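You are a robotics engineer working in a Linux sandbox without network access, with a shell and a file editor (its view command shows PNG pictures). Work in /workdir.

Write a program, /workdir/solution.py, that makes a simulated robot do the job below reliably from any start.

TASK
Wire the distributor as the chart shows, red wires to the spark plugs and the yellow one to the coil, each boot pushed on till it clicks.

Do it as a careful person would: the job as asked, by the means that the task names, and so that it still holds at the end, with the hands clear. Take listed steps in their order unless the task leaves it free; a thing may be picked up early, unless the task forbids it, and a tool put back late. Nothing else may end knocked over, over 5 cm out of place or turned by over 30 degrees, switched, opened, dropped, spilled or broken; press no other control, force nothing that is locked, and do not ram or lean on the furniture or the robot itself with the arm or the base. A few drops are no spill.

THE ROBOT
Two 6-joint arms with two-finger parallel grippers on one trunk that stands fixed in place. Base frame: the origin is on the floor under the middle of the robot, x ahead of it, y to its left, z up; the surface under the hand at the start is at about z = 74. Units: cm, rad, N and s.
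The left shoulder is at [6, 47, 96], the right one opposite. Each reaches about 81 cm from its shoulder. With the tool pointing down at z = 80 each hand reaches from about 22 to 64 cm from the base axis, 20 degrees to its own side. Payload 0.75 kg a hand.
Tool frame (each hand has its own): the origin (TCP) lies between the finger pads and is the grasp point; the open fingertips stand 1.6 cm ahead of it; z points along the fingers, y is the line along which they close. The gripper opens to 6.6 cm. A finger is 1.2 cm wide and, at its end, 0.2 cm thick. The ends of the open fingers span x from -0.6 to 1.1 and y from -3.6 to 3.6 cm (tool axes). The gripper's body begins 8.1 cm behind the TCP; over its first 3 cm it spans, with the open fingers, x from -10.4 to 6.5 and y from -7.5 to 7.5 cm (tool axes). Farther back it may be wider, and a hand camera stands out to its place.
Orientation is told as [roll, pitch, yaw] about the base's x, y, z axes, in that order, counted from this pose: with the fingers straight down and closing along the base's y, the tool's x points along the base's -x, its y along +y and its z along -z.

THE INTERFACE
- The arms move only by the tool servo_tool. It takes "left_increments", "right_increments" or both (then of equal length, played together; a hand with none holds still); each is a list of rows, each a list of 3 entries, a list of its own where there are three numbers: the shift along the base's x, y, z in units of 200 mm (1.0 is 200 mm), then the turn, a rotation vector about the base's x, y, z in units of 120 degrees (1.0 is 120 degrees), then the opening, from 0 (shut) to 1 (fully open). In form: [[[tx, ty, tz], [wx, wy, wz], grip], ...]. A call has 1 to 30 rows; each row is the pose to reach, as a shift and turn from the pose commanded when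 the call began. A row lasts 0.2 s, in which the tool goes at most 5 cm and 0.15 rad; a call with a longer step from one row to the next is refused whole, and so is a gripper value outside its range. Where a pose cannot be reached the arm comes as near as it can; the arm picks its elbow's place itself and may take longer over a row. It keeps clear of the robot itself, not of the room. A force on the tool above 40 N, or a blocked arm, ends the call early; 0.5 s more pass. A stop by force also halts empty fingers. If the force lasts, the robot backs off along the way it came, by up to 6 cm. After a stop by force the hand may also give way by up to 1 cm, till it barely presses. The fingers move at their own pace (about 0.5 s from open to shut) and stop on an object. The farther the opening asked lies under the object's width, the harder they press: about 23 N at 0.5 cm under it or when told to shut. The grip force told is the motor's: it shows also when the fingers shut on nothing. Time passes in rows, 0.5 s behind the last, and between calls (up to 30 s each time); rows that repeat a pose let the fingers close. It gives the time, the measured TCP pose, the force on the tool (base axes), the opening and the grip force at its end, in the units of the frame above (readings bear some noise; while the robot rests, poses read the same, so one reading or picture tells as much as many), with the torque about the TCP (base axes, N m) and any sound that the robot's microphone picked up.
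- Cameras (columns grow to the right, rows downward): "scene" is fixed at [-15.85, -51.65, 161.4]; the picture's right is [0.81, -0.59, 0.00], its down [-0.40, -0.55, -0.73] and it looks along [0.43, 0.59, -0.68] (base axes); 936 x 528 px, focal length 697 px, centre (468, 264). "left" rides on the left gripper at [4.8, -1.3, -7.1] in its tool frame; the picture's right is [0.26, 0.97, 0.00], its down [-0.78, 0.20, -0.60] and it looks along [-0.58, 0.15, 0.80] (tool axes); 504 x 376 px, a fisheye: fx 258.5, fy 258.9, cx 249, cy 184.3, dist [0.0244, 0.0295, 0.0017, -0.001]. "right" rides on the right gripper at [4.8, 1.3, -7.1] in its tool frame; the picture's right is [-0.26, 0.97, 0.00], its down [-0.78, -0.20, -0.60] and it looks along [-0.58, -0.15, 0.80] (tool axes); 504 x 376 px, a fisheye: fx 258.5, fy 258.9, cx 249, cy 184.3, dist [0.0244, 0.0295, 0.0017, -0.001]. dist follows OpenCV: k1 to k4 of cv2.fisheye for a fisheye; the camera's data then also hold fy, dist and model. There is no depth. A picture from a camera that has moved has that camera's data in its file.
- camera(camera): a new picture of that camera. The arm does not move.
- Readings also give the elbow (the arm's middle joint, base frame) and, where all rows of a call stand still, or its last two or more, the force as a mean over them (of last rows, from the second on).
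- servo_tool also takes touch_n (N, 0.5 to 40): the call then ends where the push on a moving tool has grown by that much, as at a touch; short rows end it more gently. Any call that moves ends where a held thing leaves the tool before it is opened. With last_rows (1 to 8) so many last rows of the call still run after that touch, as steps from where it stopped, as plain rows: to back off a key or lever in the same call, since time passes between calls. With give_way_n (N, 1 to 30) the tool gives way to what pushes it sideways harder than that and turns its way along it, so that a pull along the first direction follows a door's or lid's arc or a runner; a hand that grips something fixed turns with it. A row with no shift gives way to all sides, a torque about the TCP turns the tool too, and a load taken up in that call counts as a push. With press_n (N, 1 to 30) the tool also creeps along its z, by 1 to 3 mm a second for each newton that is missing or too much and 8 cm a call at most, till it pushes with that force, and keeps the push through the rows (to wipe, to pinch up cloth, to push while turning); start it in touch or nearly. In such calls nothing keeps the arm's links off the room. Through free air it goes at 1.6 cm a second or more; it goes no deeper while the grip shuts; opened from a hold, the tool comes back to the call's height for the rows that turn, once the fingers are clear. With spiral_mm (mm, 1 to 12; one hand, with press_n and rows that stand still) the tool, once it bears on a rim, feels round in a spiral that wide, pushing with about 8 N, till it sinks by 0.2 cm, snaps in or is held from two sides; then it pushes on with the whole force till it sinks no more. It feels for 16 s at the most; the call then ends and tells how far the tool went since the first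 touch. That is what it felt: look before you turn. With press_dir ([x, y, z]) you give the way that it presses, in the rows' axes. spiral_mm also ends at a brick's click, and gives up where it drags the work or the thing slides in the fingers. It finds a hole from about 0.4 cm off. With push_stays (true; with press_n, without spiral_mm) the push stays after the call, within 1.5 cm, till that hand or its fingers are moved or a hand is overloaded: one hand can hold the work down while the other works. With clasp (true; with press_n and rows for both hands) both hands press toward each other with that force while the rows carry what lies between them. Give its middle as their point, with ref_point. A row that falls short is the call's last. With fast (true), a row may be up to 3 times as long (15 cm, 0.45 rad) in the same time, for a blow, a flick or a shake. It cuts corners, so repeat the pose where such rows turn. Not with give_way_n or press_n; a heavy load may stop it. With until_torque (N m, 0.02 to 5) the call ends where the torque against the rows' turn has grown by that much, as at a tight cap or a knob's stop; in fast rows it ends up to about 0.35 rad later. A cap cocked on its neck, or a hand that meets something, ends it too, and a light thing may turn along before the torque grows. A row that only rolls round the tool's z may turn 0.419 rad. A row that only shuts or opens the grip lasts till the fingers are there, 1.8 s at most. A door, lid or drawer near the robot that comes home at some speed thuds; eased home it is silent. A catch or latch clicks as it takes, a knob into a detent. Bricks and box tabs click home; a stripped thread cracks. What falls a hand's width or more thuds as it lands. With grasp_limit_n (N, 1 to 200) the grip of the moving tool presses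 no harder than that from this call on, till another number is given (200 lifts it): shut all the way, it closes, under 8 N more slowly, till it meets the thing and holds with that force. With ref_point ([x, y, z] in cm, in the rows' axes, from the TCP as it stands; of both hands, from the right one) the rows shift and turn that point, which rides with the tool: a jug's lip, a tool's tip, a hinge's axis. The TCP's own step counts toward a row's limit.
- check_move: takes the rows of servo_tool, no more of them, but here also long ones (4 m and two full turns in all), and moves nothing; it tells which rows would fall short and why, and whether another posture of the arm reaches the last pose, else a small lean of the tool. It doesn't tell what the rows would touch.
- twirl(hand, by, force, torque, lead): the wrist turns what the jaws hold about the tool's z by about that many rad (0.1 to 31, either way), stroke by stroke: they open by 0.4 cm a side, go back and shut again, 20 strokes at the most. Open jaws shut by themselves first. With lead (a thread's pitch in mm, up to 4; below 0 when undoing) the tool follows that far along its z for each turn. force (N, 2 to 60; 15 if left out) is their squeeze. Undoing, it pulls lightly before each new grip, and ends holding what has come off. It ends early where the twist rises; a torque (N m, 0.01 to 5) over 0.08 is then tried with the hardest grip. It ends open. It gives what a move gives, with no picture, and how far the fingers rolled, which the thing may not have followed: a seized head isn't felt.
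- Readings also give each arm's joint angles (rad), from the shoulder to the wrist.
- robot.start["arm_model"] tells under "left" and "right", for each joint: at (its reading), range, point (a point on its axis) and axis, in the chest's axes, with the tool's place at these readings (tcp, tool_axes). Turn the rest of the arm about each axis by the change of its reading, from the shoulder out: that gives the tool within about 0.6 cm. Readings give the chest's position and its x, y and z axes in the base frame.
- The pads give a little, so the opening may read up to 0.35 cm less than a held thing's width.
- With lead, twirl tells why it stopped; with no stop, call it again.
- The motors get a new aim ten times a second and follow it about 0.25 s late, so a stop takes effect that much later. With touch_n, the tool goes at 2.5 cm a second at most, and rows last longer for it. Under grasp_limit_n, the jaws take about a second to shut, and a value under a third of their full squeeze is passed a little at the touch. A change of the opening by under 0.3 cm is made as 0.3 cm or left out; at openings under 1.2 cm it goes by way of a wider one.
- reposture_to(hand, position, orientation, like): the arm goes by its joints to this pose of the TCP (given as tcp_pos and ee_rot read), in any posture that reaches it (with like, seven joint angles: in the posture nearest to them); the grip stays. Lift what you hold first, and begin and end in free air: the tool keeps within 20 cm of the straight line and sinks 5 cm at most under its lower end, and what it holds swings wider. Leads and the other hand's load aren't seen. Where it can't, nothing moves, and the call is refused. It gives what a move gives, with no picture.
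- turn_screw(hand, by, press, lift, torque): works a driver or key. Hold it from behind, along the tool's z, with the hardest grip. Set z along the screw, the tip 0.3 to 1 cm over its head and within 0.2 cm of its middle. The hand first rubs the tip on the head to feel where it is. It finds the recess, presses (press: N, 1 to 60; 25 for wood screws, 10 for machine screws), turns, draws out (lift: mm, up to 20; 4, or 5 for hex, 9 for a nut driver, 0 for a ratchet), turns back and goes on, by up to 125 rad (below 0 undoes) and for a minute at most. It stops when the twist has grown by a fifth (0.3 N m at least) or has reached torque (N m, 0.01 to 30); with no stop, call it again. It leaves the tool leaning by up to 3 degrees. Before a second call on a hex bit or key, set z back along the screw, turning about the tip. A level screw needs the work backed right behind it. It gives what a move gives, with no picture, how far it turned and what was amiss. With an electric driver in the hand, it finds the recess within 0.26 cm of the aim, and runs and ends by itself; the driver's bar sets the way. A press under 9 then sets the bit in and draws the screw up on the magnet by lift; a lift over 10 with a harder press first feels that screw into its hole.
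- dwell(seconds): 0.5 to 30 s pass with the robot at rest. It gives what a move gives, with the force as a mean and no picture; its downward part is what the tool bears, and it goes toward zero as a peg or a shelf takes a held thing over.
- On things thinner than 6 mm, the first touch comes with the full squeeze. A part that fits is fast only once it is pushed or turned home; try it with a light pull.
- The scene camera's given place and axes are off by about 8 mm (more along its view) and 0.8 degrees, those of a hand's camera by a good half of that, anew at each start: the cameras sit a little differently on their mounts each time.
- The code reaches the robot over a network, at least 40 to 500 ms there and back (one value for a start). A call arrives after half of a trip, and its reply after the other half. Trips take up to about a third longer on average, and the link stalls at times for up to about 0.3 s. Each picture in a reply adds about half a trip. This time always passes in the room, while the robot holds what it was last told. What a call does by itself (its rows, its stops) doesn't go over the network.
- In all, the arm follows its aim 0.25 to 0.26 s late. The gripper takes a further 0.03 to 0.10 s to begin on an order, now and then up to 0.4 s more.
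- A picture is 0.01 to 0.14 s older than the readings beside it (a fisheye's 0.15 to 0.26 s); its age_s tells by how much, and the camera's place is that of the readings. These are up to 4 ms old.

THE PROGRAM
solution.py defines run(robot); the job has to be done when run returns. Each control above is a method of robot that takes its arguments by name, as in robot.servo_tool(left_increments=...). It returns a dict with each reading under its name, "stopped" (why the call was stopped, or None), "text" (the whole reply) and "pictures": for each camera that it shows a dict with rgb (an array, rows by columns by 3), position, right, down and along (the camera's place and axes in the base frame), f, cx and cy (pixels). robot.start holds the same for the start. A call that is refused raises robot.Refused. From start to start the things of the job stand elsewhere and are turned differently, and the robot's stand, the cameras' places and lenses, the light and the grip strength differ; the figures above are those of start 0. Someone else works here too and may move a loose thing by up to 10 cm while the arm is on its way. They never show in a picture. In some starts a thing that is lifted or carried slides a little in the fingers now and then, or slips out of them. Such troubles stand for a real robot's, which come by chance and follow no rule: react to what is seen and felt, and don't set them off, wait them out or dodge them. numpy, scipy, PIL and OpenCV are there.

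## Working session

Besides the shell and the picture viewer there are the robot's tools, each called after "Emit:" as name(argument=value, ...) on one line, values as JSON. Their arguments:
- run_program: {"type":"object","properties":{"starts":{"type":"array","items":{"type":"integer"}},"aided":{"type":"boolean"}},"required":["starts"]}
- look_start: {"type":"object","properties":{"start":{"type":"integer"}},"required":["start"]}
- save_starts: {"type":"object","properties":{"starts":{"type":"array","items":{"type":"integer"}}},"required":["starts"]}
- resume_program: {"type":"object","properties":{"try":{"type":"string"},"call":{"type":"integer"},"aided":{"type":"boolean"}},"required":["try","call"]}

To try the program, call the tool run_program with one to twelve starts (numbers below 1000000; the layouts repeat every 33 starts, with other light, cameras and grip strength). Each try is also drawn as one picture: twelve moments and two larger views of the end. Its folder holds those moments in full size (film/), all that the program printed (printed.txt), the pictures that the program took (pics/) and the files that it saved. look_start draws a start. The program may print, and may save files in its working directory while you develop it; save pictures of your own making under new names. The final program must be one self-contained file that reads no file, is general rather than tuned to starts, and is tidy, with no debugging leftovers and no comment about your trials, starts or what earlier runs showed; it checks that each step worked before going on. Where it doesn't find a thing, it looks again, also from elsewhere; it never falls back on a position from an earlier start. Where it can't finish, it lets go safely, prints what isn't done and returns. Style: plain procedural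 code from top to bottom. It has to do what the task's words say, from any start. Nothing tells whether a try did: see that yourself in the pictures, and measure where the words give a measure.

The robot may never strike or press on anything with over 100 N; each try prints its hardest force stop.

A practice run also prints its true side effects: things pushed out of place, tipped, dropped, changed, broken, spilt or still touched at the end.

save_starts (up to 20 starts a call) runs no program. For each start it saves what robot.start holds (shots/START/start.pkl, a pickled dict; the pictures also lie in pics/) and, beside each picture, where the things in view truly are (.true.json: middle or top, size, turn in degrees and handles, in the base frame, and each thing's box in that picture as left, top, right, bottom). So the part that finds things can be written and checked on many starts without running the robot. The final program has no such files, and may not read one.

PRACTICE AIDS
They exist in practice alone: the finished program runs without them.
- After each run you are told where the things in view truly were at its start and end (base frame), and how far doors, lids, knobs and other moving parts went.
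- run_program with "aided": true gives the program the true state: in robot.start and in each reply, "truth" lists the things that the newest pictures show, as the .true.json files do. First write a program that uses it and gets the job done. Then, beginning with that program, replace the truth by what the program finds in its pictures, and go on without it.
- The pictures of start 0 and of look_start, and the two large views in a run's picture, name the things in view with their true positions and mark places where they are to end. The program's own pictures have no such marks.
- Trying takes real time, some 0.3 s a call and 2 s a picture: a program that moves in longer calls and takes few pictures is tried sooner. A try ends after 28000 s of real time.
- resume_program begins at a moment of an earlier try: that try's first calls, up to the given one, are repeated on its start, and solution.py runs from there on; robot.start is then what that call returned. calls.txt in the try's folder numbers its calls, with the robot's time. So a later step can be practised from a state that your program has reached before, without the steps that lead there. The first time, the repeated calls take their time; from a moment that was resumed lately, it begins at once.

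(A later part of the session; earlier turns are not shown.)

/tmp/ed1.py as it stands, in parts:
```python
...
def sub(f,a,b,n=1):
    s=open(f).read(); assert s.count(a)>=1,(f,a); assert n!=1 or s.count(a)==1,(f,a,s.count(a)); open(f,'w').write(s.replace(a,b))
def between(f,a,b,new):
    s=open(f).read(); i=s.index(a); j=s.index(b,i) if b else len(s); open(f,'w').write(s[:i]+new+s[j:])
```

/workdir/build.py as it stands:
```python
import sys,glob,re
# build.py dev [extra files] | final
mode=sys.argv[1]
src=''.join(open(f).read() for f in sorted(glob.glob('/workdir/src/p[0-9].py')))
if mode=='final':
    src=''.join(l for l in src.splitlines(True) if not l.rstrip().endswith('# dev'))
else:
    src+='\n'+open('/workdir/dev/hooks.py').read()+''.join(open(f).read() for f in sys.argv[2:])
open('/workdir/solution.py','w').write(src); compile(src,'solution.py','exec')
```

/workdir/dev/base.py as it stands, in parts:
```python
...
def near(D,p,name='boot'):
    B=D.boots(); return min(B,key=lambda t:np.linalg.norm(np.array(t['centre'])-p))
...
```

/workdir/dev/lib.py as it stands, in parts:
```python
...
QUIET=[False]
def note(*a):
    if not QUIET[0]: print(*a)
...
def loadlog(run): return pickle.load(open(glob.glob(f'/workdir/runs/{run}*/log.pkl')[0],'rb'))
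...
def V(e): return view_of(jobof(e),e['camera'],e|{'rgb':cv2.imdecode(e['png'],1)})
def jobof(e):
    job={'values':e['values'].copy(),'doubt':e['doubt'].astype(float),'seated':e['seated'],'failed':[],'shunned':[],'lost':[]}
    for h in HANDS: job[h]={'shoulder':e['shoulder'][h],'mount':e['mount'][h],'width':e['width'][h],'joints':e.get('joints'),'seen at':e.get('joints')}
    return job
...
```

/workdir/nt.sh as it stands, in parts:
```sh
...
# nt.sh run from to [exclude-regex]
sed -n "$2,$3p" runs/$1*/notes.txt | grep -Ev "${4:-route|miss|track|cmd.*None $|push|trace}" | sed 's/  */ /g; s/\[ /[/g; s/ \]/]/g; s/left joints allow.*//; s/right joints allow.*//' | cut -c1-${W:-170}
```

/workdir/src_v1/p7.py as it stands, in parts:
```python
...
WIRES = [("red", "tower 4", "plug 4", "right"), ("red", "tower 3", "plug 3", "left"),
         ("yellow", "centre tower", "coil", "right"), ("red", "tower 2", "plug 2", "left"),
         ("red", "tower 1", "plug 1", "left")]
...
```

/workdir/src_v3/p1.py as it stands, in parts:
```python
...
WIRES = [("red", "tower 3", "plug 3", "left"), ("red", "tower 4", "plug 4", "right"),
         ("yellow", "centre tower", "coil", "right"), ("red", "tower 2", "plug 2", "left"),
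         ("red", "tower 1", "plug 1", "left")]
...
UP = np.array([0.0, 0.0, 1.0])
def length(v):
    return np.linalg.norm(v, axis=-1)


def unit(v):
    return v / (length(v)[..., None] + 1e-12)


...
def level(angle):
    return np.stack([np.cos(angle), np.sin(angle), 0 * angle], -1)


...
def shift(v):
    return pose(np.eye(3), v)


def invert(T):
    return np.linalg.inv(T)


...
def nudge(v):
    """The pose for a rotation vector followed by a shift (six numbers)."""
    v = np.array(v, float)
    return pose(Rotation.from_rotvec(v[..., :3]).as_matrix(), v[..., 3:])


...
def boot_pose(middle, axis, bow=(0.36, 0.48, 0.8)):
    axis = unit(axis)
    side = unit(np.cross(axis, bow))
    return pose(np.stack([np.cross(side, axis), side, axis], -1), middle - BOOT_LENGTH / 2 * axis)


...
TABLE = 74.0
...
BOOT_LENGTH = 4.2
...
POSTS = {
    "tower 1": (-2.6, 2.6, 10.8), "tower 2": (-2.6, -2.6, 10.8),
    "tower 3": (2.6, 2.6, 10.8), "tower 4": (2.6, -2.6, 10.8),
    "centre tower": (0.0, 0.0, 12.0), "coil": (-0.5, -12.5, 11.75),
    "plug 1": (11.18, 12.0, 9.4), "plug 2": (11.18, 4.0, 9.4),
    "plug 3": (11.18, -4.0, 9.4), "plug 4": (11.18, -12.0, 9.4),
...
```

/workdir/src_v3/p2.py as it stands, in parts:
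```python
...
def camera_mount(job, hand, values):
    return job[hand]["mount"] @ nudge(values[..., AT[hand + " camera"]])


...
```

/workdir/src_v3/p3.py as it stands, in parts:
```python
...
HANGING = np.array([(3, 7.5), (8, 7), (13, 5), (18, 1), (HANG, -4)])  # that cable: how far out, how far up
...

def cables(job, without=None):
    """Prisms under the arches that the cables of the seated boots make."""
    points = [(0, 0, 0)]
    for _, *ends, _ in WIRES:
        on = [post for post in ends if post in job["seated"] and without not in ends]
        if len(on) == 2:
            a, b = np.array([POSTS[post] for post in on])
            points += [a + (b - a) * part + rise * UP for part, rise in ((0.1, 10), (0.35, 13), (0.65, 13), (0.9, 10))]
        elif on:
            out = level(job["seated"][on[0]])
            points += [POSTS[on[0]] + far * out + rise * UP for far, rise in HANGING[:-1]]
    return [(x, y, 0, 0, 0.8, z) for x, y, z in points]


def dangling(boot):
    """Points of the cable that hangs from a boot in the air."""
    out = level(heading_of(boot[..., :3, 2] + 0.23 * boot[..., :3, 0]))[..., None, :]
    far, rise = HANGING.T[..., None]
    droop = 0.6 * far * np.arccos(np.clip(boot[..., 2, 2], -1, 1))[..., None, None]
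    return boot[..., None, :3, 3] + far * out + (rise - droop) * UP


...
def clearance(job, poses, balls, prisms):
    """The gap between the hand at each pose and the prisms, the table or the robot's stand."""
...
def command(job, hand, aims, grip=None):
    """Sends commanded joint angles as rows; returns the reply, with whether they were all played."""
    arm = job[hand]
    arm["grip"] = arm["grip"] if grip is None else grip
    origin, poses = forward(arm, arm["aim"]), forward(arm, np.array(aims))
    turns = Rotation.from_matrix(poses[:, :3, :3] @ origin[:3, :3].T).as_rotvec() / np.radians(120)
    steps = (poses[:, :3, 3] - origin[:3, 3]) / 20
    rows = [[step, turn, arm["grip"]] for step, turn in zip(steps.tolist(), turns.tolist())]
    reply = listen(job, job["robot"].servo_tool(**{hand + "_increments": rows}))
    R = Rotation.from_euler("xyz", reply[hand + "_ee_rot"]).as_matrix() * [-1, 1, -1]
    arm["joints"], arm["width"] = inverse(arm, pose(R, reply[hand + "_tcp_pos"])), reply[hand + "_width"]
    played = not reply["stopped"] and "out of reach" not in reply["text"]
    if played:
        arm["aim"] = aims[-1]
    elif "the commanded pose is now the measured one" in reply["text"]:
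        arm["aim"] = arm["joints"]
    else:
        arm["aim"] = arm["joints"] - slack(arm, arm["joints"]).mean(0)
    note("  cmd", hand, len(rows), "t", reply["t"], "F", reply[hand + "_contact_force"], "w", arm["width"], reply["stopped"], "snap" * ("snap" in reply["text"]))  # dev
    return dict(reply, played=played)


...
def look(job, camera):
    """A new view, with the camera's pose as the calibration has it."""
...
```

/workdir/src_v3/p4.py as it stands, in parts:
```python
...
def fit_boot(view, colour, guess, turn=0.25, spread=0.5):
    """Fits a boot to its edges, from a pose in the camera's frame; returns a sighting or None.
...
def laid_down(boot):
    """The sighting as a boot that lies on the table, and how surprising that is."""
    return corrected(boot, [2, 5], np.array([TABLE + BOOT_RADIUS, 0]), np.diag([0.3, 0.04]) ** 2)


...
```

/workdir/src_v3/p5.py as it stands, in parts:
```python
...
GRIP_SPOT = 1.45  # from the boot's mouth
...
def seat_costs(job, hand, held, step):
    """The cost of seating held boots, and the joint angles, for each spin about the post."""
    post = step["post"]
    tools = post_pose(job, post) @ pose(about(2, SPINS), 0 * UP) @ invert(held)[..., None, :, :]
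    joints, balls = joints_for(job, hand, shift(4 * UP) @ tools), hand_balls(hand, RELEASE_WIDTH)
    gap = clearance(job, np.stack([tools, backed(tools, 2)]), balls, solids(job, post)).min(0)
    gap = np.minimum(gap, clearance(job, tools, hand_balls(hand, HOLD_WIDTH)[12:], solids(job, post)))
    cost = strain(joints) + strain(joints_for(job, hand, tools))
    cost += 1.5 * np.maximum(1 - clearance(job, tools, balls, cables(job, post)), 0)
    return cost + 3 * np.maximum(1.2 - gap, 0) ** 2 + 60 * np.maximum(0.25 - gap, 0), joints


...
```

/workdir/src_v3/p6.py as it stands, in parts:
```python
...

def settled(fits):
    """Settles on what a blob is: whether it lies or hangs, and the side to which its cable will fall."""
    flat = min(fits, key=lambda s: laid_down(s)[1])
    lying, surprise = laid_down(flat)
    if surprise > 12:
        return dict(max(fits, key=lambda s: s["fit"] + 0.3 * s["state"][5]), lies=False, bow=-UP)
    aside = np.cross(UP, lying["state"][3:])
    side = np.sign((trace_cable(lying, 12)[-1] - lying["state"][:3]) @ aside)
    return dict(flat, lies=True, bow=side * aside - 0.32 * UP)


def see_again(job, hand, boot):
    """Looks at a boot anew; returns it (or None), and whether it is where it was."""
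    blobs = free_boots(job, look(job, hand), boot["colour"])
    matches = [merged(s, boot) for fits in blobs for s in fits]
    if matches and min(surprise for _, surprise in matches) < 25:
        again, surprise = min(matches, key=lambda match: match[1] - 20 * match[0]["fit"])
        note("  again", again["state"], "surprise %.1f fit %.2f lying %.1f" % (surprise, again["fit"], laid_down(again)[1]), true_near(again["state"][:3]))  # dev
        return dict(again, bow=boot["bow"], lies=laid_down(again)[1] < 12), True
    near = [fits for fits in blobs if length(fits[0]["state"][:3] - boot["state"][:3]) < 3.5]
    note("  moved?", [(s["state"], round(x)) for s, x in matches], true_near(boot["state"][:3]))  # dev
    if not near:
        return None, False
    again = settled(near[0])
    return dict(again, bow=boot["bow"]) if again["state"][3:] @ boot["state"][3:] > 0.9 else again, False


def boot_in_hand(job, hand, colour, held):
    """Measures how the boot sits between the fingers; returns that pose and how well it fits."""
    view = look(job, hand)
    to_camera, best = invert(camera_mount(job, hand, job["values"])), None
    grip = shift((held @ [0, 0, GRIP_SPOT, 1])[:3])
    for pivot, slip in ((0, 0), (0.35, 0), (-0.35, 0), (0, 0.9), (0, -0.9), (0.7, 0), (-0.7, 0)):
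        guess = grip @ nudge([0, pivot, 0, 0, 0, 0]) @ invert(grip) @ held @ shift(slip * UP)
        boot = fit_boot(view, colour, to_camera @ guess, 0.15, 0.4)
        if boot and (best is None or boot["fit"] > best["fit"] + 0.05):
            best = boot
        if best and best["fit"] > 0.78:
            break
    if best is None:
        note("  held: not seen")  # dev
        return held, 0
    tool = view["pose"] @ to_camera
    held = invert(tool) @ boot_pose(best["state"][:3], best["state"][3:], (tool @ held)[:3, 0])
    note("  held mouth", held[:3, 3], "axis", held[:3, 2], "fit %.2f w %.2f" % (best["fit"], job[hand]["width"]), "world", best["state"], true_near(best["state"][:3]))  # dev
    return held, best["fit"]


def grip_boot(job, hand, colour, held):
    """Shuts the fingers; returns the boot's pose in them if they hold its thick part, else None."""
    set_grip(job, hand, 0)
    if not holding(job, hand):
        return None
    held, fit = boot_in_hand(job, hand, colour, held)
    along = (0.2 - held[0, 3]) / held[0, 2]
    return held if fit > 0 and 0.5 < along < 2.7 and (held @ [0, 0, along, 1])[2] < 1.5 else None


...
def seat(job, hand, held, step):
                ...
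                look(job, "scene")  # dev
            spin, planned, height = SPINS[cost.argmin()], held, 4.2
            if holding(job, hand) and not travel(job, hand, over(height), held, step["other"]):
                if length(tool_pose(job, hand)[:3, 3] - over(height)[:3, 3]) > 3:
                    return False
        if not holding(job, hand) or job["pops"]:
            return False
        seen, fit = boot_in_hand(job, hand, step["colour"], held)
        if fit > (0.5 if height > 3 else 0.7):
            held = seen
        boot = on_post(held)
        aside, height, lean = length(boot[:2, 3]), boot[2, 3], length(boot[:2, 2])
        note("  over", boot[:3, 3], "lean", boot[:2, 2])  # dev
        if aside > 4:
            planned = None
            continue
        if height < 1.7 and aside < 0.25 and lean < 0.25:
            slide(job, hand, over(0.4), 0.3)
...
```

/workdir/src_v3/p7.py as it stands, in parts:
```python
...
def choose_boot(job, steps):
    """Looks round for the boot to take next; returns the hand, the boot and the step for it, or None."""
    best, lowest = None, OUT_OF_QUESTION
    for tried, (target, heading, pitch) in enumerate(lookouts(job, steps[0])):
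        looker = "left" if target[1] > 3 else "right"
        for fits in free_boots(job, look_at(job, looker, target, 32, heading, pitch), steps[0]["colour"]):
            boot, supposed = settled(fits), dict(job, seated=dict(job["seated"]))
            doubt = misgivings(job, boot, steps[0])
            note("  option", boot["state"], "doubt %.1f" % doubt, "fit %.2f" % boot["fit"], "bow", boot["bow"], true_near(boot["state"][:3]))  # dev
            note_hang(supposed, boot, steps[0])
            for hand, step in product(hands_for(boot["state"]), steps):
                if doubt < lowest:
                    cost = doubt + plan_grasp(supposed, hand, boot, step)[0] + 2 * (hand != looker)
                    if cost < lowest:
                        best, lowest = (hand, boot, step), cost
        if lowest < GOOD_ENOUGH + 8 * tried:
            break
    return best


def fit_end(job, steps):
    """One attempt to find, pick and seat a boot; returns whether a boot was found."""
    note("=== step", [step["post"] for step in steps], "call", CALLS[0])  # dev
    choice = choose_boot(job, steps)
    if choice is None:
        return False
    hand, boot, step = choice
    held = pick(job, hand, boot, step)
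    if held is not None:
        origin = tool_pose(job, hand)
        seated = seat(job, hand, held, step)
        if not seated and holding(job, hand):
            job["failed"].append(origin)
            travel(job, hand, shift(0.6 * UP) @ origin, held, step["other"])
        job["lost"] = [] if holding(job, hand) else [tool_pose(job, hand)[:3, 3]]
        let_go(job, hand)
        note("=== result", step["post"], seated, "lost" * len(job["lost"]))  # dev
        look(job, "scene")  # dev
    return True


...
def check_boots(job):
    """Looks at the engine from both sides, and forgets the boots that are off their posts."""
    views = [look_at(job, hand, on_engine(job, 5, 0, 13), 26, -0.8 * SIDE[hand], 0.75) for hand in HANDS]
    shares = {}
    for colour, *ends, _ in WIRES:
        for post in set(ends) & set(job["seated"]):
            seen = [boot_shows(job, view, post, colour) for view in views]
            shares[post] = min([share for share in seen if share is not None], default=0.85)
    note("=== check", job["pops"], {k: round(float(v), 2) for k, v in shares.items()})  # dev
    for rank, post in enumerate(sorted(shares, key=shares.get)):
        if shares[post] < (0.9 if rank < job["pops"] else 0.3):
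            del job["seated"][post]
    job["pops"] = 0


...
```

```bash
cd /workdir && cat /tmp/ed1.py && cat > /tmp/e.py <<'EOF'
exec(open('/tmp/ed1.py').read())
between('src/p3.py','def cables(job','def dangling','''def cables(job, without=None):
    """Prisms under the arches that the cables of the seated boots make."""
    columns = [(0, 0, 0, 0)]
    for _, *ends, _ in WIRES:
        on = [post for post in ends if post in job["seated"] and without not in ends]
        if len(on) == 2:
            a, b = np.array([POSTS[post] for post in on])
            turn = np.linspace(0.4, np.pi - 0.4, 8)[:, None]
            rise = BOOT_LENGTH + (14.6 - length(b - a) / 3) * np.sin(turn) ** 0.6
            columns += list(np.c_[a + (b - a) * np.sin(turn / 2) ** 2 + rise * UP, 0.5 + np.sin(turn) ** 2])
        elif on:
            out = level(job["seated"][on[0]])
            columns += [(*(POSTS[on[0]] + far * out + rise * UP), 1) for far, rise in HANGING[:-1]]
    return [(x, y, 0, 0, radius, z) for x, y, z, radius in columns]


''')
sub('src/p5.py','''    cost += 1.5 * np.maximum(1 - clearance(job, tools, balls, cables(job, post)), 0)
''','''    cost += 4 * np.maximum(0.4 - clearance(job, tools, balls, cables(job, post)), 0) ** 2
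''')
sub('src/p6.py','''def settled(fits):
    """Settles on what a blob is: whether it lies or hangs, and the side to which its cable will fall."""
    flat = min(fits, key=lambda s: laid_down(s)[1])
    lying, surprise = laid_down(flat)
    if surprise > 12:
''','''def settled(fits, hanging):
    """Settles on what a blob is: whether it lies or hangs, and the side to which its cable will fall."""
    flat = min(fits, key=lambda s: laid_down(s)[1])
    lying, surprise = laid_down(flat)
    if surprise > 12 or (hanging and flat["state"][2] > TABLE + 3):
''')
sub('src/p6.py','''        return dict(again, bow=boot["bow"], lies=laid_down(again)[1] < 12), True
''','''        if boot["lies"] == (laid_down(again)[1] < 12):
            return dict(again, bow=boot["bow"], lies=boot["lies"]), True
        return settled([again], False), False
''')
sub('src/p6.py','''    again = settled(near[0])
    return dict(again, bow=boot["bow"]) if again["state"][3:] @ boot["state"][3:] > 0.9 else again, False
''','''    again = settled(near[0], not boot["lies"])
    same = again["lies"] == boot["lies"] and again["state"][3:] @ boot["state"][3:] > 0.9
    return dict(again, bow=boot["bow"]) if same else again, False
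''')
sub('src/p7.py','''settled(fits), dict(job''','''settled(fits, steps[0]["other"] in job["seated"]), dict(job''')
sub('src/p6.py','''def boot_in_hand(job, hand, colour, held):
    """Measures how the boot sits between the fingers; returns that pose and how well it fits."""
    view = look(job, hand)
    to_camera, best = invert(camera_mount(job, hand, job["values"])), None
    grip = shift((held @ [0, 0, GRIP_SPOT, 1])[:3])
    for pivot, slip in ((0, 0), (0.35, 0), (-0.35, 0), (0, 0.9), (0, -0.9), (0.7, 0), (-0.7, 0)):
        guess = grip @ nudge([0, pivot, 0, 0, 0, 0]) @ invert(grip) @ held @ shift(slip * UP)
        boot = fit_boot(view, colour, to_camera @ guess, 0.15, 0.4)
        if boot and (best is None or boot["fit"] > best["fit"] + 0.05):
            best = boot
        if best and best["fit"] > 0.78:
            break
''','''def boot_in_hand(job, hand, colour, held, known=True):
    """Measures how the boot sits between the fingers; returns that pose and how well it fits.

    A known pose is given up only for one that suits the picture clearly better.
    """
    view = look(job, hand)
    to_camera = invert(camera_mount(job, hand, job["values"]))
    best = fit_boot(view, colour, to_camera @ held, 0.015, 0.04) if known else None
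    grip, to_beat = shift((held @ [0, 0, GRIP_SPOT, 1])[:3]), max(best["fit"] + 0.2, 0.7) if best else 0
    note("  still", best and round(best["fit"], 2))  # dev
    for pivot, slip in ((0, 0), (0.35, 0), (-0.35, 0), (0, 0.9), (0, -0.9), (0.7, 0), (-0.7, 0)):
        if best and best["fit"] > 0.78:
            break
        guess = grip @ nudge([0, pivot, 0, 0, 0, 0]) @ invert(grip) @ held @ shift(slip * UP)
        boot = fit_boot(view, colour, to_camera @ guess, 0.15, 0.4)
        if boot and boot["fit"] > to_beat:
            best, to_beat = boot, boot["fit"] + 0.05
''')
sub('src/p6.py','''    held, fit = boot_in_hand(job, hand, colour, held)
''','''    held, fit = boot_in_hand(job, hand, colour, held, known=False)
''')
sub('src/p6.py','''        if fit > (0.5 if height > 3 else 0.7):
''','''        if fit > 0.5:
''')
sub('src/p7.py','else 0.3):','else 0.2):')
EOF
python /tmp/e.py && cd dev && cat > t29.py <<'EOF'
# replay in-hand tracking on logged pictures
from lib import *
import re
QUIET[0]=True
run,a,b,colour=sys.argv[1],int(sys.argv[2]),int(sys.argv[3]),sys.argv[4]
mouth,axis=eval(sys.argv[5]),eval(sys.argv[6])
held=boot_pose(np.array(mouth)+2.1*unit(np.array(axis)),np.array(axis))
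for e in loadlog(run):
    if a<=e['call']<=b and e['camera']!='scene':
        job=jobof(e); v=V(e); v['pose']=e['pose']
        globals()['look']=lambda j,h: v
        seen,fit=boot_in_hand(job,e['camera'],colour,held)
        if fit>0.5: held=seen
        print(e['call'],seen[:3,3],seen[:3,2],'%.2f'%fit)
EOF
python t29.py 019_start32 112 170 red "[1.59,0.17,1.33]" "[-0.89,-0.03,-0.45]"; python t29.py 019_start0 313 355 red "[1.31,-0.03,1.77]" "[-0.82,0.03,-0.57]"
```

```text
import re
def sub(f,a,b,n=1):
    s=open(f).read(); assert s.count(a)>=1,(f,a); assert n!=1 or s.count(a)==1,(f,a,s.count(a)); open(f,'w').write(s.replace(a,b))
def between(f,a,b,new):
    s=open(f).read(); i=s.index(a); j=s.index(b,i) if b else len(s); open(f,'w').write(s[:i]+new+s[j:])Traceback (most recent call last):
  File "/workdir/dev/t29.py", line 12, in <module>
    seen,fit=boot_in_hand(job,e['camera'],colour,held)
             ~~~~~~~~~~~~^^^^^^^^^^^^^^^^^^^^^^^^^^^^^
  File "/workdir/src/p6.py", line 92, in boot_in_hand
    view = look(job, hand)
  File "/workdir/src/p3.py", line 197, in look
    view = view_of(job, camera, listen(job, job["robot"].camera(camera=camera))["pictures"][camera])
                                            ~~~^^^^^^^^^
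KeyError: 'robot'
Traceback (most recent call last):
  File "/workdir/dev/t29.py", line 12, in <module>
    seen,fit=boot_in_hand(job,e['camera'],colour,held)
             ~~~~~~~~~~~~^^^^^^^^^^^^^^^^^^^^^^^^^^^^^
  File "/workdir/src/p6.py", line 92, in boot_in_hand
    view = look(job, hand)
  File "/workdir/src/p3.py", line 197, in look
    view = view_of(job, camera, listen(job, job["robot"].camera(camera=camera))["pictures"][camera])
                                            ~~~^^^^^^^^^
KeyError: 'robot'
```

```bash
cd /workdir/dev && sed -i "s/globals()\['look'\]=lambda j,h: v/boot_in_hand.__globals__['look']=lambda j,h: v/" t29.py && python t29.py 019_start32 112 170 red "[1.59,0.17,1.33]" "[-0.89,-0.03,-0.45]"; python t29.py 019_start0 313 355 red "[1.31,-0.03,1.77]" "[-0.82,0.03,-0.57]"
```

```text
117 [1.57 0.17 1.32] [-0.89 -0.02 -0.45] 0.88
119 [1.58 0.17 1.32] [-0.9  -0.02 -0.45] 0.74
121 [1.57 0.18 1.31] [-0.89 -0.02 -0.45] 0.64
123 [1.54 0.16 1.31] [-0.9  -0.01 -0.44] 0.80
125 [1.54 0.14 1.3 ] [-0.9   0.   -0.43] 0.69
127 [1.54 0.14 1.3 ] [-0.9   0.   -0.43] 0.65
129 [1.54 0.14 1.3 ] [-0.9   0.01 -0.43] 0.72
131 [1.54 0.14 1.3 ] [-0.9   0.   -0.43] 0.72
133 [1.54 0.14 1.3 ] [-0.9   0.   -0.43] 0.72
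135 [1.54 0.14 1.3 ] [-0.9   0.01 -0.43] 0.79
137 [1.55 0.14 1.3 ] [-0.9   0.01 -0.43] 0.64
139 [1.54 0.14 1.3 ] [-0.9   0.01 -0.43] 0.80
141 [1.55 0.14 1.3 ] [-0.9   0.01 -0.43] 0.71
143 [1.55 0.14 1.29] [-0.9   0.01 -0.43] 0.77
145 [1.56 0.13 1.29] [-0.9   0.01 -0.43] 0.86
147 [1.55 0.14 1.29] [-0.9   0.01 -0.43] 0.81
149 [1.55 0.14 1.28] [-0.9   0.01 -0.43] 0.62
151 [1.55 0.14 1.28] [-0.9   0.01 -0.43] 0.75
153 [1.56 0.14 1.28] [-0.9   0.02 -0.43] 0.74
156 [1.56 0.14 1.27] [-0.9   0.02 -0.43] 0.91
158 [1.56 0.14 1.27] [-0.9   0.01 -0.43] 0.90
160 [1.56 0.14 1.27] [-0.9   0.02 -0.43] 0.74
169 [1.56 0.13 1.28] [-0.9   0.02 -0.43] 0.71
318 [ 1.32 -0.03  1.77] [-0.82  0.03 -0.57] 0.80
320 [ 1.34 -0.03  1.75] [-0.82  0.03 -0.57] 0.74
322 [ 1.34 -0.03  1.74] [-0.82  0.03 -0.57] 0.63
324 [ 1.34 -0.02  1.73] [-0.83  0.02 -0.56] 0.72
327 [ 1.32 -0.02  1.73] [-0.83  0.02 -0.56] 0.95
330 [ 1.32 -0.02  1.75] [-0.83  0.02 -0.56] 0.94
332 [ 1.33 -0.02  1.74] [-0.83  0.02 -0.56] 0.62
334 [ 1.32 -0.02  1.75] [-0.83  0.03 -0.56] 0.64
339 [ 1.33 -0.04  1.75] [-0.83  0.03 -0.56] 0.78
344 [ 1.34 -0.01  1.77] [-0.83  0.02 -0.56] 0.91
346 [ 1.36 -0.02  1.76] [-0.83  0.02 -0.56] 0.78
348 [ 1.36 -0.03  1.75] [-0.83  0.02 -0.56] 0.88
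```

```bash
cd /workdir && python build.py dev && cat > st.sh <<'EOF'
#!/bin/bash
# st.sh RUN : one line a start: steps tried and their results
for d in $(ls -d runs/$1_start* | sort -t t -k3 -n); do
python - "$d" <<'PY'
import sys,re
d=sys.argv[1]; out=[]; L=open(d+'/notes.txt').read().splitlines()
sh=lambda p:p.replace('centre tower','C').replace('tower ','T').replace('plug ','P').replace('coil','K')
steps=[i for i,l in enumerate(L) if l.startswith('=== step')]+[len(L)]
for a,b in zip(steps,steps[1:]):
    T='\n'.join(L[a:b]); m=re.search(r'=== result (.*) (True|False) ?(lost)?',T)
    s=sh(m[1])+('' if m[2]=='True' else '!'+(m[3] or '')) if m else '('+sh(re.search(r"'(.*?)'",L[a])[1])+('?' if '  off' not in T else '-')+')'
    x=''.join(c*T.count(k) for c,k in (('F','force on the tool passed'),('p','heard: pop'),('s','  stuck'),('t','thud'),('R','out of reach')))
    n=T.count('  over ')
    if x or n>5 or not m or m[2]!='True': s+='[%s%s@%d]'%(x,n if n>5 else '',a+1)
    out.append(s)
print(d.split('start')[1],' '.join(out),'|',L[-1].split()[-1])
PY
done
EOF
chmod +x st.sh; ./st.sh 019
```

```text
0 P3 T3 T4 P4 K!lost[@523] K C T2 P2 T1[12@937] P1 | 395
2 T3 P3 T4 (P4-)[FFFFFFFFFF@434] (P4-)[FFFFFFp@488] (P3-)[@543] (P3-)[@581] (P3?)[@626] P3![@680] P3![p@758] P4 (T3-)[@969] (T3-)[@1003] (T3-)[@1027] K C[6@1200] (T2-)[@1322] P2 (T2?)[@1439] (T2?)[@1494] (T2?)[@1547] (T2?)[@1600] T1 P1 | 587
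12 T3 P3 T4 (P4?)[@417] P4 C K T2 (P2?)[@842] (P2?)[@888] (P2?)[@936] (P2?)[@984] T1 P1 | 408
32 T3 P3 P4[22@348] T4 C K T2 (P2?)[@936] P2 T1 (P1-)[@1187] P1 | 438
```

Emit:
run_program(starts=[1,2,3,5,7,9,11,13,15,17,18,23], aided=true)

```text
start 1: the program ran to its end; ended at 736 s after 360 calls; force stops 0; side effects: none; picture: runs/020_start1/film.png
truly, at the start (base frame, cm): red plug wire middle [43.1, 22.1, 74.4]; red boot middle [28.0, 22.3, 74.9], turned -100.0 degrees; red boot middle [57.4, 17.2, 74.9], turned -100.0 degrees; red plug wire middle [40.1, 29.0, 74.4]; red boot middle [25.2, 27.2, 74.9], turned -92.0 degrees; red boot middle [54.9, 26.0, 74.9], turned -92.0 degrees; red plug wire middle [41.1, 40.1, 74.4]; red boot middle [26.1, 39.6, 74.9], turned -97.0 degrees; red boot middle [55.6, 35.8, 74.9], turned -97.0 degrees; red plug wire middle [48.3, -24.8, 74.4]; red boot middle [33.2, -25.4, 74.9], turned -79.0 degrees; red boot middle [62.4, -19.4, 74.9], turned -78.0 degrees; yellow coil wire middle [43.0, -35.6, 74.4]; yellow boot middle [28.0, -37.9, 74.9], turned -72.0 degrees; yellow boot middle [56.4, -28.7, 74.9], turned -72.0 degrees
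truly, at the end (base frame, cm): red plug wire middle [35.6, 1.6, 93.9]; red boot middle [28.9, -2.6, 86.9], turned -96.0 degrees; red boot middle [42.7, 4.0, 85.5], turned 48.0 degrees; red plug wire middle [39.2, -0.8, 94.5]; red boot middle [34.1, 2.6, 86.9], turned 125.0 degrees; red boot middle [42.8, -4.1, 85.5], turned -80.0 degrees; red plug wire middle [38.9, -7.7, 94.4]; red boot middle [42.7, -12.0, 85.5], turned -76.0 degrees; red boot middle [34.1, -2.6, 86.9], turned 95.0 degrees; red plug wire middle [34.8, 9.1, 93.4]; red boot middle [42.7, 12.0, 85.5], turned 169.0 degrees; red boot middle [28.9, 2.6, 86.9], turned 84.0 degrees; yellow coil wire middle [30.5, -6.5, 96.1]; yellow boot middle [31.5, 0.0, 88.1], turned -107.0 degrees; yellow boot middle [31.0, -12.5, 87.9], turned 97.0 degrees

start 2: the program ran to its end; ended at 947 s after 431 calls; force stops 1, the hardest at 45 N; side effects: none; picture: runs/020_start2/film.png
truly, at the start (base frame, cm): red plug wire middle [40.3, 31.5, 74.4]; red boot middle [25.7, 27.6, 74.9], turned -84.0 degrees; red boot middle [55.4, 30.9, 74.9], turned -83.0 degrees; red plug wire middle [41.1, 38.5, 74.4]; red boot middle [27.1, 32.7, 74.9], turned -77.0 degrees; red boot middle [56.1, 39.5, 74.9], turned -77.0 degrees; red plug wire middle [42.7, 45.5, 74.4]; red boot middle [28.0, 42.4, 74.9], turned -87.0 degrees; red boot middle [57.8, 43.8, 74.9], turned -87.0 degrees; red plug wire middle [48.6, -12.5, 74.4]; red boot middle [33.5, -11.3, 74.9], turned -85.0 degrees; red boot middle [63.2, -8.7, 74.9], turned -85.0 degrees; yellow coil wire middle [40.6, -23.2, 74.4]; yellow boot middle [26.7, -17.2, 74.9], turned -104.0 degrees; yellow boot middle [55.6, -24.4, 74.9], turned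 -104.0 degrees; wiring chart middle [74.0, 40.3, 87.3], turned -84.0 degrees
truly, at the end (base frame, cm): red plug wire middle [39.0, 12.9, 89.1]; red boot middle [33.9, 7.3, 87.0], turned -68.0 degrees; red boot middle [47.7, 14.0, 85.5], turned -33.0 degrees; red plug wire middle [42.7, 8.5, 94.5]; red boot middle [39.0, 12.7, 86.9], turned 106.0 degrees; red boot middle [47.7, 6.0, 85.5], turned -57.0 degrees; red plug wire middle [42.3, 1.5, 94.0]; red boot middle [47.7, -2.0, 85.5], turned -17.0 degrees; red boot middle [39.1, 7.5, 86.9], turned 80.0 degrees; red plug wire middle [42.5, 15.6, 93.4]; red boot middle [33.9, 12.7, 86.9], turned -90.0 degrees; red boot middle [47.7, 22.0, 85.5], turned 9.0 degrees; yellow coil wire middle [36.9, 4.9, 96.1]; yellow boot middle [36.5, 10.2, 88.2], turned -62.0 degrees; yellow boot middle [36.0, -2.5, 87.9], turned 121.0 degrees

start 3: the program ran to its end; ended at 1021 s after 439 calls; force stops 1, the hardest at 40 N; side effects: none; picture: runs/020_start3/film.png
truly, at the start (base frame, cm): red plug wire middle [37.9, 40.7, 74.4]; red boot middle [22.9, 39.8, 74.9], turned -96.0 degrees; red boot middle [52.5, 36.8, 74.9], turned -96.0 degrees; red plug wire middle [36.0, 46.1, 74.4]; red boot middle [21.1, 44.0, 74.9], turned -91.0 degrees; red boot middle [50.9, 43.4, 74.9], turned -91.0 degrees; red plug wire middle [36.5, 55.3, 74.4]; red boot middle [21.4, 54.1, 74.9], turned -95.0 degrees; red boot middle [51.1, 51.7, 74.9], turned -95.0 degrees; red plug wire middle [44.2, -9.9, 74.4]; red boot middle [29.3, -7.8, 74.9], turned -89.0 degrees; red boot middle [59.1, -7.1, 74.9], turned -89.0 degrees; yellow coil wire middle [37.7, -21.4, 74.4]; yellow boot middle [22.9, -24.4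, 74.9], turned -69.0 degrees; yellow boot middle [50.8, -13.9, 74.9], turned -69.0 degrees
truly, at the end (base frame, cm): red plug wire middle [37.8, 13.8, 94.5]; red boot middle [42.7, 11.0, 85.5], turned -37.0 degrees; red boot middle [34.0, 17.7, 87.0], turned 109.0 degrees; red plug wire middle [35.0, 17.4, 93.6]; red boot middle [28.9, 12.4, 86.9], turned -85.0 degrees; red boot middle [42.7, 18.9, 85.5], turned -11.0 degrees; red plug wire middle [35.3, 23.2, 93.6]; red boot middle [28.9, 17.6, 86.9], turned -94.0 degrees; red boot middle [42.7, 27.0, 85.5], turned 37.0 degrees; red plug wire middle [44.7, 7.8, 88.8]; red boot middle [34.2, 12.4, 86.9], turned -51.0 degrees; red boot middle [56.8, 3.3, 81.0], turned -173.0 degrees; yellow coil wire middle [31.0, 8.8, 96.2]; yellow boot middle [31.6, 15.1, 88.1], turned -97.0 degrees; yellow boot middle [31.1, 2.4, 87.9], turned 111.0 degrees
Not done: no boot on the plug 4

start 5: the program ran to its end; ended at 915 s after 374 calls; force stops 0; side effects: none; picture: runs/020_start5/film.png
truly, at the start (base frame, cm): red plug wire middle [36.0, 35.1, 74.4]; red boot middle [20.9, 34.6, 74.9], turned -97.0 degrees; red boot middle [50.5, 30.7, 74.9], turned -98.0 degrees; red plug wire middle [35.8, 42.4, 74.4]; red boot middle [21.1, 39.1, 74.9], turned -86.0 degrees; red boot middle [50.8, 41.0, 74.9], turned -86.0 degrees; red plug wire middle [34.9, 52.1, 74.4]; red boot middle [19.8, 51.3, 74.9], turned -96.0 degrees; red boot middle [49.5, 48.1, 74.9], turned -96.0 degrees; red plug wire middle [36.7, -14.0, 74.4]; red boot middle [21.7, -11.9, 74.9], turned -89.0 degrees; red boot middle [51.5, -11.2, 74.9], turned -89.0 degrees; yellow coil wire middle [40.3, -25.4, 74.4];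 yellow boot middle [25.4, -27.9, 74.9], turned -71.0 degrees; yellow boot middle [53.6, -18.4, 74.9], turned -71.0 degrees; wiring chart middle [69.4, 45.0, 87.3], turned -83.0 degrees
truly, at the end (base frame, cm): red plug wire middle [37.8, 8.1, 94.5]; red boot middle [34.1, 12.6, 86.9], turned 106.0 degrees; red boot middle [42.7, 5.9, 85.5], turned -68.0 degrees; red plug wire middle [38.5, 2.0, 94.4]; red boot middle [42.7, -2.1, 85.5], turned -78.0 degrees; red boot middle [34.1, 7.5, 86.9], turned 89.0 degrees; red plug wire middle [35.9, 17.6, 93.8]; red boot middle [28.9, 12.6, 86.9], turned -145.0 degrees; red boot middle [42.7, 22.0, 85.5], turned 17.0 degrees; red plug wire middle [35.0, 12.8, 93.5]; red boot middle [42.7, 14.0, 85.5], turned 161.0 degrees; red boot middle [29.0, 7.4, 86.9], turned 104.0 degrees; yellow coil wire middle [30.8, 3.8, 96.2]; yellow boot middle [31.5, 10.0, 88.1], turned -85.0 degrees; yellow boot middle [31.0, -2.5, 87.9], turned 117.0 degrees; wiring chart middle [69.4, 45.0, 87.3], turned -83.0 degrees

start 7: the program ran to its end; ended at 2122 s after 759 calls; force stops 3, the hardest at 41 N; side effects: none; picture: runs/020_start7/film.png
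truly, at the start (base frame, cm): red plug wire middle [35.1, 40.8, 74.4]; red boot middle [20.5, 37.0, 74.9], turned -84.0 degrees; red boot middle [50.2, 39.9, 74.9], turned -84.0 degrees; red plug wire middle [35.4, 48.8, 74.4]; red boot middle [20.6, 45.8, 74.9], turned -88.0 degrees; red boot middle [50.4, 47.0, 74.9], turned -88.0 degrees; red plug wire middle [37.0, 57.2, 74.4]; red boot middle [22.2, 54.6, 74.9], turned -89.0 degrees; red boot middle [52.0, 55.1, 74.9], turned -89.0 degrees; red plug wire middle [37.6, -12.0, 74.4]; red boot middle [22.7, -9.7, 74.9], turned -90.0 degrees; red boot middle [52.5, -9.5, 74.9], turned -90.0 degrees; yellow coil wire middle [37.6, -19.5, 74.4]; yellow boot middle [22.5, -18.7, 74.9], turned -84.0 degrees; yellow boot middle [52.1, -15.5, 74.9], turned -84.0 degrees; float middle [40.0, -77.5, 75.4], turned -90.0 degrees
truly, at the end (base frame, cm): red plug wire middle [36.6, 12.6, 94.1]; red boot middle [42.6, 10.5, 86.0], turned -22.0 degrees; red boot middle [34.2, 17.6, 87.1], turned -3.0 degrees; red plug wire middle [34.9, 10.3, 96.0]; red boot middle [28.9, 12.4, 86.9], turned -68.0 degrees; red boot middle [44.4, 2.6, 92.2], turned -170.0 degrees; red plug wire middle [35.5, 23.0, 93.7]; red boot middle [28.9, 17.6, 86.9], turned -96.0 degrees; red boot middle [42.7, 27.0, 85.5], turned 45.0 degrees; red plug wire middle [37.4, 7.3, 94.0]; red boot middle [34.0, 12.5, 87.0], turned -81.0 degrees; red boot middle [42.8, 2.9, 85.6], turned 117.0 degrees; yellow coil wire middle [33.3, 7.9, 95.8]; yellow boot middle [31.4, 14.9, 88.3], turned -21.0 degrees; yellow boot middle [30.9, 1.8, 88.7], turned 36.0 degrees; wiring chart middle [68.4, 51.5, 87.3], turned -88.0 degrees
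Not done: no boot on the tower 4
Not done: no boot on the plug 2

start 9: the program ran to its end; ended at 790 s after 385 calls; force stops 0; side effects: none; picture: runs/020_start9/film.png
truly, at the start (base frame, cm): red plug wire middle [46.1, 29.0, 74.4]; red boot middle [31.3, 26.5, 74.9], turned -90.0 degrees; red boot middle [61.1, 26.7, 74.9], turned -90.0 degrees; red plug wire middle [45.5, 36.3, 74.4]; red boot middle [30.5, 35.2, 74.9], turned -95.0 degrees; red boot middle [60.2, 32.6, 74.9], turned -95.0 degrees; red plug wire middle [45.4, 40.8, 74.4]; red boot middle [30.3, 40.3, 74.9], turned -97.0 degrees; red boot middle [59.8, 36.5, 74.9], turned -97.0 degrees; red plug wire middle [45.1, -20.2, 74.4]; red boot middle [30.4, -16.5, 74.9], turned -95.0 degrees; red boot middle [60.1, -19.1, 74.9], turned -95.0 degrees; yellow coil wire middle [46.2, -31.3, 74.4]; yellow boot middle [31.1, -32.3, 74.9], turned -77.0 degrees; yellow boot middle [60.1, -25.5, 74.9], turned -77.0 degrees
truly, at the end (base frame, cm): red plug wire middle [44.9, 14.0, 93.4]; red boot middle [38.9, 7.6, 86.9], turned -82.0 degrees; red boot middle [52.7, 17.0, 85.5], turned 1.0 degrees; red plug wire middle [48.5, 4.0, 94.6]; red boot middle [44.0, 7.5, 87.0], turned 161.0 degrees; red boot middle [52.9, 0.9, 85.6], turned -23.0 degrees; red plug wire middle [44.7, 7.4, 93.5]; red boot middle [38.9, 2.4, 86.9], turned -48.0 degrees; red boot middle [52.7, 8.9, 85.5], turned -16.0 degrees; red plug wire middle [48.0, -3.1, 94.3]; red boot middle [44.1, 2.5, 86.9], turned -66.0 degrees; red boot middle [52.8, -7.0, 85.5], turned 149.0 degrees; yellow coil wire middle [40.9, -1.1, 96.2]; yellow boot middle [41.5, 5.1, 88.1], turned -83.0 degrees; yellow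 boot middle [41.0, -7.5, 87.9], turned 118.0 degrees

start 11: the program ran to its end; ended at 894 s after 420 calls; force stops 1, the hardest at 40 N; side effects: none; picture: runs/020_start11/film.png
truly, at the start (base frame, cm): red plug wire middle [44.8, 36.5, 74.4]; red boot middle [29.8, 35.4, 74.9], turned -95.0 degrees; red boot middle [59.4, 32.8, 74.9], turned -95.0 degrees; red plug wire middle [41.3, 41.9, 74.4]; red boot middle [26.2, 41.1, 74.9], turned -96.0 degrees; red boot middle [55.9, 37.9, 74.9], turned -96.0 degrees; red plug wire middle [41.5, 49.7, 74.4]; red boot middle [26.8, 46.4, 74.9], turned -86.0 degrees; red boot middle [56.5, 48.2, 74.9], turned -87.0 degrees; red plug wire middle [50.9, -14.3, 74.5]; red boot middle [36.2, -11.3, 74.9], turned -93.0 degrees; red boot middle [66.0, -12.8, 74.9], turned -93.0 degrees; yellow coil wire middle [42.8, -22.9, 74.4]; yellow boot middle [27.9, -25.0, 74.9], turned -72.0 degrees; yellow boot middle [56.3, -16.0, 74.9], turned -72.0 degrees
truly, at the end (base frame, cm): red plug wire middle [42.4, 6.5, 93.9]; red boot middle [39.1, 12.6, 86.9], turned 111.0 degrees; red boot middle [47.8, 5.7, 85.6], turned -56.0 degrees; red plug wire middle [40.8, 10.9, 92.6]; red boot middle [33.9, 7.4, 86.9], turned -74.0 degrees; red boot middle [48.0, 13.8, 85.8], turned -3.0 degrees; red plug wire middle [37.1, 10.2, 92.6]; red boot middle [33.9, 12.7, 86.9], turned -87.0 degrees; red boot middle [43.9, 5.3, 83.8], turned 102.0 degrees; red plug wire middle [42.7, 1.4, 94.1]; red boot middle [39.1, 7.4, 86.9], turned -83.0 degrees; red boot middle [47.7, -2.0, 85.5], turned 143.0 degrees; yellow coil wire middle [35.3, 3.3, 96.1]; yellow boot middle [36.5, 10.0, 88.2], turned -84.0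 degrees; yellow boot middle [36.0, -2.6, 87.9], turned 129.0 degrees
Not done: no boot on the plug 1

start 13: the program ran to its end; ended at 933 s after 444 calls; force stops 0; side effects: none; picture: runs/020_start13/film.png
truly, at the start (base frame, cm): red plug wire middle [48.6, 22.3, 74.4]; red boot middle [33.5, 22.0, 74.9], turned -98.0 degrees; red boot middle [63.1, 17.9, 74.9], turned -98.0 degrees; red plug wire middle [40.2, 30.4, 74.4]; red boot middle [25.4, 27.4, 74.9], turned -88.0 degrees; red boot middle [55.2, 28.6, 74.9], turned -88.0 degrees; red plug wire middle [48.4, 35.2, 74.4]; red boot middle [33.4, 35.9, 74.9], turned -102.0 degrees; red boot middle [62.5, 29.7, 74.9], turned -102.0 degrees; red plug wire middle [47.8, -22.8, 74.4]; red boot middle [32.4, -21.2, 74.9], turned -82.0 degrees; red boot middle [63.2, -21.9, 74.9], turned -102.0 degrees; yellow coil wire middle [56.5, -29.5, 74.4]; yellow boot middle [41.8, -33.4, 74.9], turned -66.0 degrees; yellow boot middle [69.1, -21.3, 74.9], turned -66.0 degrees
truly, at the end (base frame, cm): red plug wire middle [39.8, 9.3, 93.3]; red boot middle [33.9, 2.6, 86.9], turned -86.0 degrees; red boot middle [47.7, 12.1, 85.5], turned -8.0 degrees; red plug wire middle [39.5, -2.0, 88.5]; red boot middle [47.5, -4.1, 85.6], turned -13.0 degrees; red boot middle [39.0, 2.8, 87.0], turned 47.0 degrees; red plug wire middle [42.1, 2.7, 94.0]; red boot middle [39.1, -2.6, 86.9], turned -66.0 degrees; red boot middle [47.7, 4.0, 85.5], turned -21.0 degrees; red plug wire middle [36.3, -13.7, 88.1]; red boot middle [34.1, -2.7, 87.0], turned -116.0 degrees; red boot middle [39.7, -25.5, 79.3], turned 143.0 degrees; yellow coil wire middle [35.8, -6.5, 96.2]; yellow boot middle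 [36.5, 0.0, 88.1], turned -104.0 degrees; yellow boot middle [36.0, -12.5, 87.9], turned 96.0 degrees
Not done: no boot on the plug 4

start 15: the program ran to its end; ended at 856 s after 473 calls; force stops 0; side effects: none; picture: runs/020_start15/film.png
truly, at the start (base frame, cm): red plug wire middle [49.0, 26.7, 74.4]; red boot middle [34.0, 25.1, 74.9], turned -93.0 degrees; red boot middle [63.7, 23.5, 74.9], turned -93.0 degrees; red plug wire middle [47.1, 31.3, 74.4]; red boot middle [32.1, 30.2, 74.9], turned -95.0 degrees; red boot middle [61.7, 27.6, 74.9], turned -95.0 degrees; red plug wire middle [47.5, 41.9, 74.4]; red boot middle [32.7, 39.3, 74.9], turned -89.0 degrees; red boot middle [62.5, 39.7, 74.9], turned -89.0 degrees; red plug wire middle [56.8, -21.4, 74.4]; red boot middle [41.9, -23.9, 74.9], turned -71.0 degrees; red boot middle [70.1, -14.3, 74.9], turned -71.0 degrees; yellow coil wire middle [55.9, -29.3, 74.4]; yellow boot middle [40.9, -30.8, 74.9], turned -75.0 degrees; yellow boot middle [69.7, -23.0, 74.9], turned -75.0 degrees
truly, at the end (base frame, cm): red plug wire middle [48.3, -7.8, 94.3]; red boot middle [52.7, -12.0, 85.5], turned -36.0 degrees; red boot middle [44.1, -2.5, 86.9], turned 118.0 degrees; red plug wire middle [44.4, -2.4, 88.4]; red boot middle [52.5, -4.1, 85.6], turned 7.0 degrees; red boot middle [44.0, 2.8, 87.0], turned 31.0 degrees; red plug wire middle [45.6, 3.2, 93.4]; red boot middle [38.9, -2.6, 86.9], turned -73.0 degrees; red boot middle [52.7, 4.0, 85.5], turned -25.0 degrees; red plug wire middle [46.4, 5.9, 93.7]; red boot middle [38.9, 2.6, 86.9], turned -83.0 degrees; red boot middle [52.7, 12.0, 85.5], turned -9.0 degrees; yellow coil wire middle [40.8, -6.5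, 96.2]; yellow boot middle [41.5, 0.0, 88.1], turned -103.0 degrees; yellow boot middle [41.0, -12.5, 87.9], turned 94.0 degrees

start 17: the program ran to its end; ended at 678 s after 345 calls; force stops 0; side effects: none; picture: runs/020_start17/film.png
truly, at the start (base frame, cm): red plug wire middle [39.6, 37.2, 74.4]; red boot middle [24.8, 34.6, 74.9], turned -89.0 degrees; red boot middle [54.6, 35.0, 74.9], turned -89.0 degrees; red plug wire middle [47.4, 41.8, 74.4]; red boot middle [32.4, 39.8, 74.9], turned -92.0 degrees; red boot middle [62.2, 38.9, 74.9], turned -92.0 degrees; red plug wire middle [46.1, 52.3, 74.4]; red boot middle [31.2, 54.3, 74.9], turned -107.0 degrees; red boot middle [59.7, 45.7, 74.9], turned -107.0 degrees; red plug wire middle [48.2, -16.7, 75.0]; red boot middle [33.3, -15.8, 74.9], turned -86.0 degrees; red boot middle [63.0, -13.6, 74.9], turned -87.0 degrees; yellow coil wire middle [41.1, -17.7, 75.2]; yellow boot middle [26.6, -14.5, 75.0], turned -94.0 degrees; yellow boot middle [56.4, -16.6, 74.9], turned -94.0 degrees
truly, at the end (base frame, cm): red plug wire middle [39.9, 12.5, 93.5]; red boot middle [33.9, 7.4, 86.9], turned -76.0 degrees; red boot middle [47.7, 14.0, 85.5], turned 0.0 degrees; red plug wire middle [43.0, 8.1, 94.5]; red boot middle [39.1, 12.6, 86.9], turned 112.0 degrees; red boot middle [47.7, 5.8, 85.6], turned -76.0 degrees; red plug wire middle [40.6, 18.1, 93.7]; red boot middle [33.9, 12.6, 86.9], turned -92.0 degrees; red boot middle [47.7, 22.0, 85.5], turned 50.0 degrees; red plug wire middle [43.4, 1.9, 94.1]; red boot middle [39.0, 7.4, 86.9], turned -12.0 degrees; red boot middle [47.7, -2.0, 85.5], turned 157.0 degrees; yellow coil wire middle [38.0, 3.7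, 95.9]; yellow boot middle [36.5, 10.0, 88.1], turned -6.0 degrees; yellow boot middle [36.0, -2.5, 87.9], turned 101.0 degrees

start 18: the program ran to its end; ended at 1399 s after 635 calls; force stops 1, the hardest at 40 N; side effects: none; picture: runs/020_start18/film.png
truly, at the start (base frame, cm): red plug wire middle [34.5, 36.0, 74.4]; red boot middle [19.7, 33.7, 74.9], turned -90.0 degrees; red boot middle [49.5, 33.6, 74.9], turned -90.0 degrees; red plug wire middle [39.2, 39.8, 74.4]; red boot middle [24.3, 37.4, 74.9], turned -90.0 degrees; red boot middle [54.1, 37.4, 74.9], turned -90.0 degrees; red plug wire middle [40.1, 49.1, 74.4]; red boot middle [25.0, 49.3, 74.9], turned -100.0 degrees; red boot middle [54.3, 44.2, 74.9], turned -100.0 degrees; red plug wire middle [48.2, -10.1, 74.4]; red boot middle [33.3, -12.9, 74.9], turned -70.0 degrees; red boot middle [61.3, -2.7, 74.9], turned -70.0 degrees; yellow coil wire middle [35.5, -22.0, 74.4]; yellow boot middle [20.8, -18.3, 74.9], turned -95.0 degrees; yellow boot middle [50.5, -20.8, 74.9], turned -95.0 degrees; wiring chart middle [71.7, 38.6, 87.3], turned -97.0 degrees
truly, at the end (base frame, cm): red plug wire middle [35.8, 12.0, 93.7]; red boot middle [29.2, 7.4, 87.0], turned 23.0 degrees; red boot middle [42.6, 14.0, 85.8], turned 13.0 degrees; red plug wire middle [35.8, 8.5, 94.2]; red boot middle [33.9, 12.8, 87.0], turned 105.0 degrees; red boot middle [42.5, 5.9, 85.7], turned -56.0 degrees; red plug wire middle [38.5, 2.2, 94.3]; red boot middle [42.8, -2.0, 85.6], turned -27.0 degrees; red boot middle [34.1, 7.5, 86.9], turned 126.0 degrees; red plug wire middle [48.2, -10.1, 74.4]; red boot middle [33.3, -12.9, 74.9], turned -70.0 degrees; red boot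 middle [61.3, -2.7, 74.9], turned -70.0 degrees; yellow coil wire middle [26.8, 5.0, 93.2]; yellow boot middle [31.3, 10.2, 88.3], turned -88.0 degrees; yellow boot middle [30.3, -3.3, 89.0], turned 132.0 degrees
Not done: no boot on the tower 1
Not done: no boot on the tower 3
Not done: no boot on the plug 1

start 23: the program ran to its end; ended at 1041 s after 423 calls; force stops 0; side effects: none; picture: runs/020_start23/film.png
truly, at the start (base frame, cm): red plug wire middle [37.6, 30.8, 74.4]; red boot middle [22.7, 28.4, 74.9], turned -90.0 degrees; red boot middle [52.5, 28.5, 74.9], turned -90.0 degrees; red plug wire middle [37.1, 37.3, 74.4]; red boot middle [22.1, 35.7, 74.9], turned -93.0 degrees; red boot middle [51.9, 34.0, 74.9], turned -93.0 degrees; red plug wire middle [37.6, 45.7, 74.4]; red boot middle [23.3, 41.2, 74.9], turned -82.0 degrees; red boot middle [52.7, 45.5, 74.9], turned -82.0 degrees; red plug wire middle [44.4, -18.3, 74.4]; red boot middle [29.6, -14.0, 74.9], turned -92.0 degrees; red boot middle [59.7, -19.8, 74.9], turned -108.0 degrees; yellow coil wire middle [49.4, -19.2, 75.0]; yellow boot middle [39.1, -30.5, 74.9], turned 127.0 degrees; yellow boot middle [62.3, -11.1, 74.9], turned 133.0 degrees
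truly, at the end (base frame, cm): red plug wire middle [38.6, 3.7, 94.5]; red boot middle [34.1, 7.6, 86.9], turned 117.0 degrees; red boot middle [42.7, 1.0, 85.5], turned -77.0 degrees; red plug wire middle [39.1, -2.4, 94.4]; red boot middle [42.7, -7.0, 85.5], turned -76.0 degrees; red boot middle [34.1, 2.5, 86.9], turned 106.0 degrees; red plug wire middle [32.8, 8.6, 89.9]; red boot middle [28.7, 2.4, 87.0], turned -83.0 degrees; red boot middle [42.5, 9.0, 85.6], turned -12.0 degrees; red plug wire middle [35.0, 13.6, 93.1]; red boot middle [42.7, 17.0, 85.5], turned -143.0 degrees; red boot middle [28.9, 7.5, 86.9], turned 80.0 degrees; yellow coil wire middle [31.6, -0.9, 96.1]; yellow boot middle [31.0, -7.5, 87.9], turned 100.0 degrees; yellow boot middle [31.5, 5.1, 88.1], turned -65.0 degrees; wiring chart middle [68.3, 40.6, 87.3], turned -87.0 degrees
```

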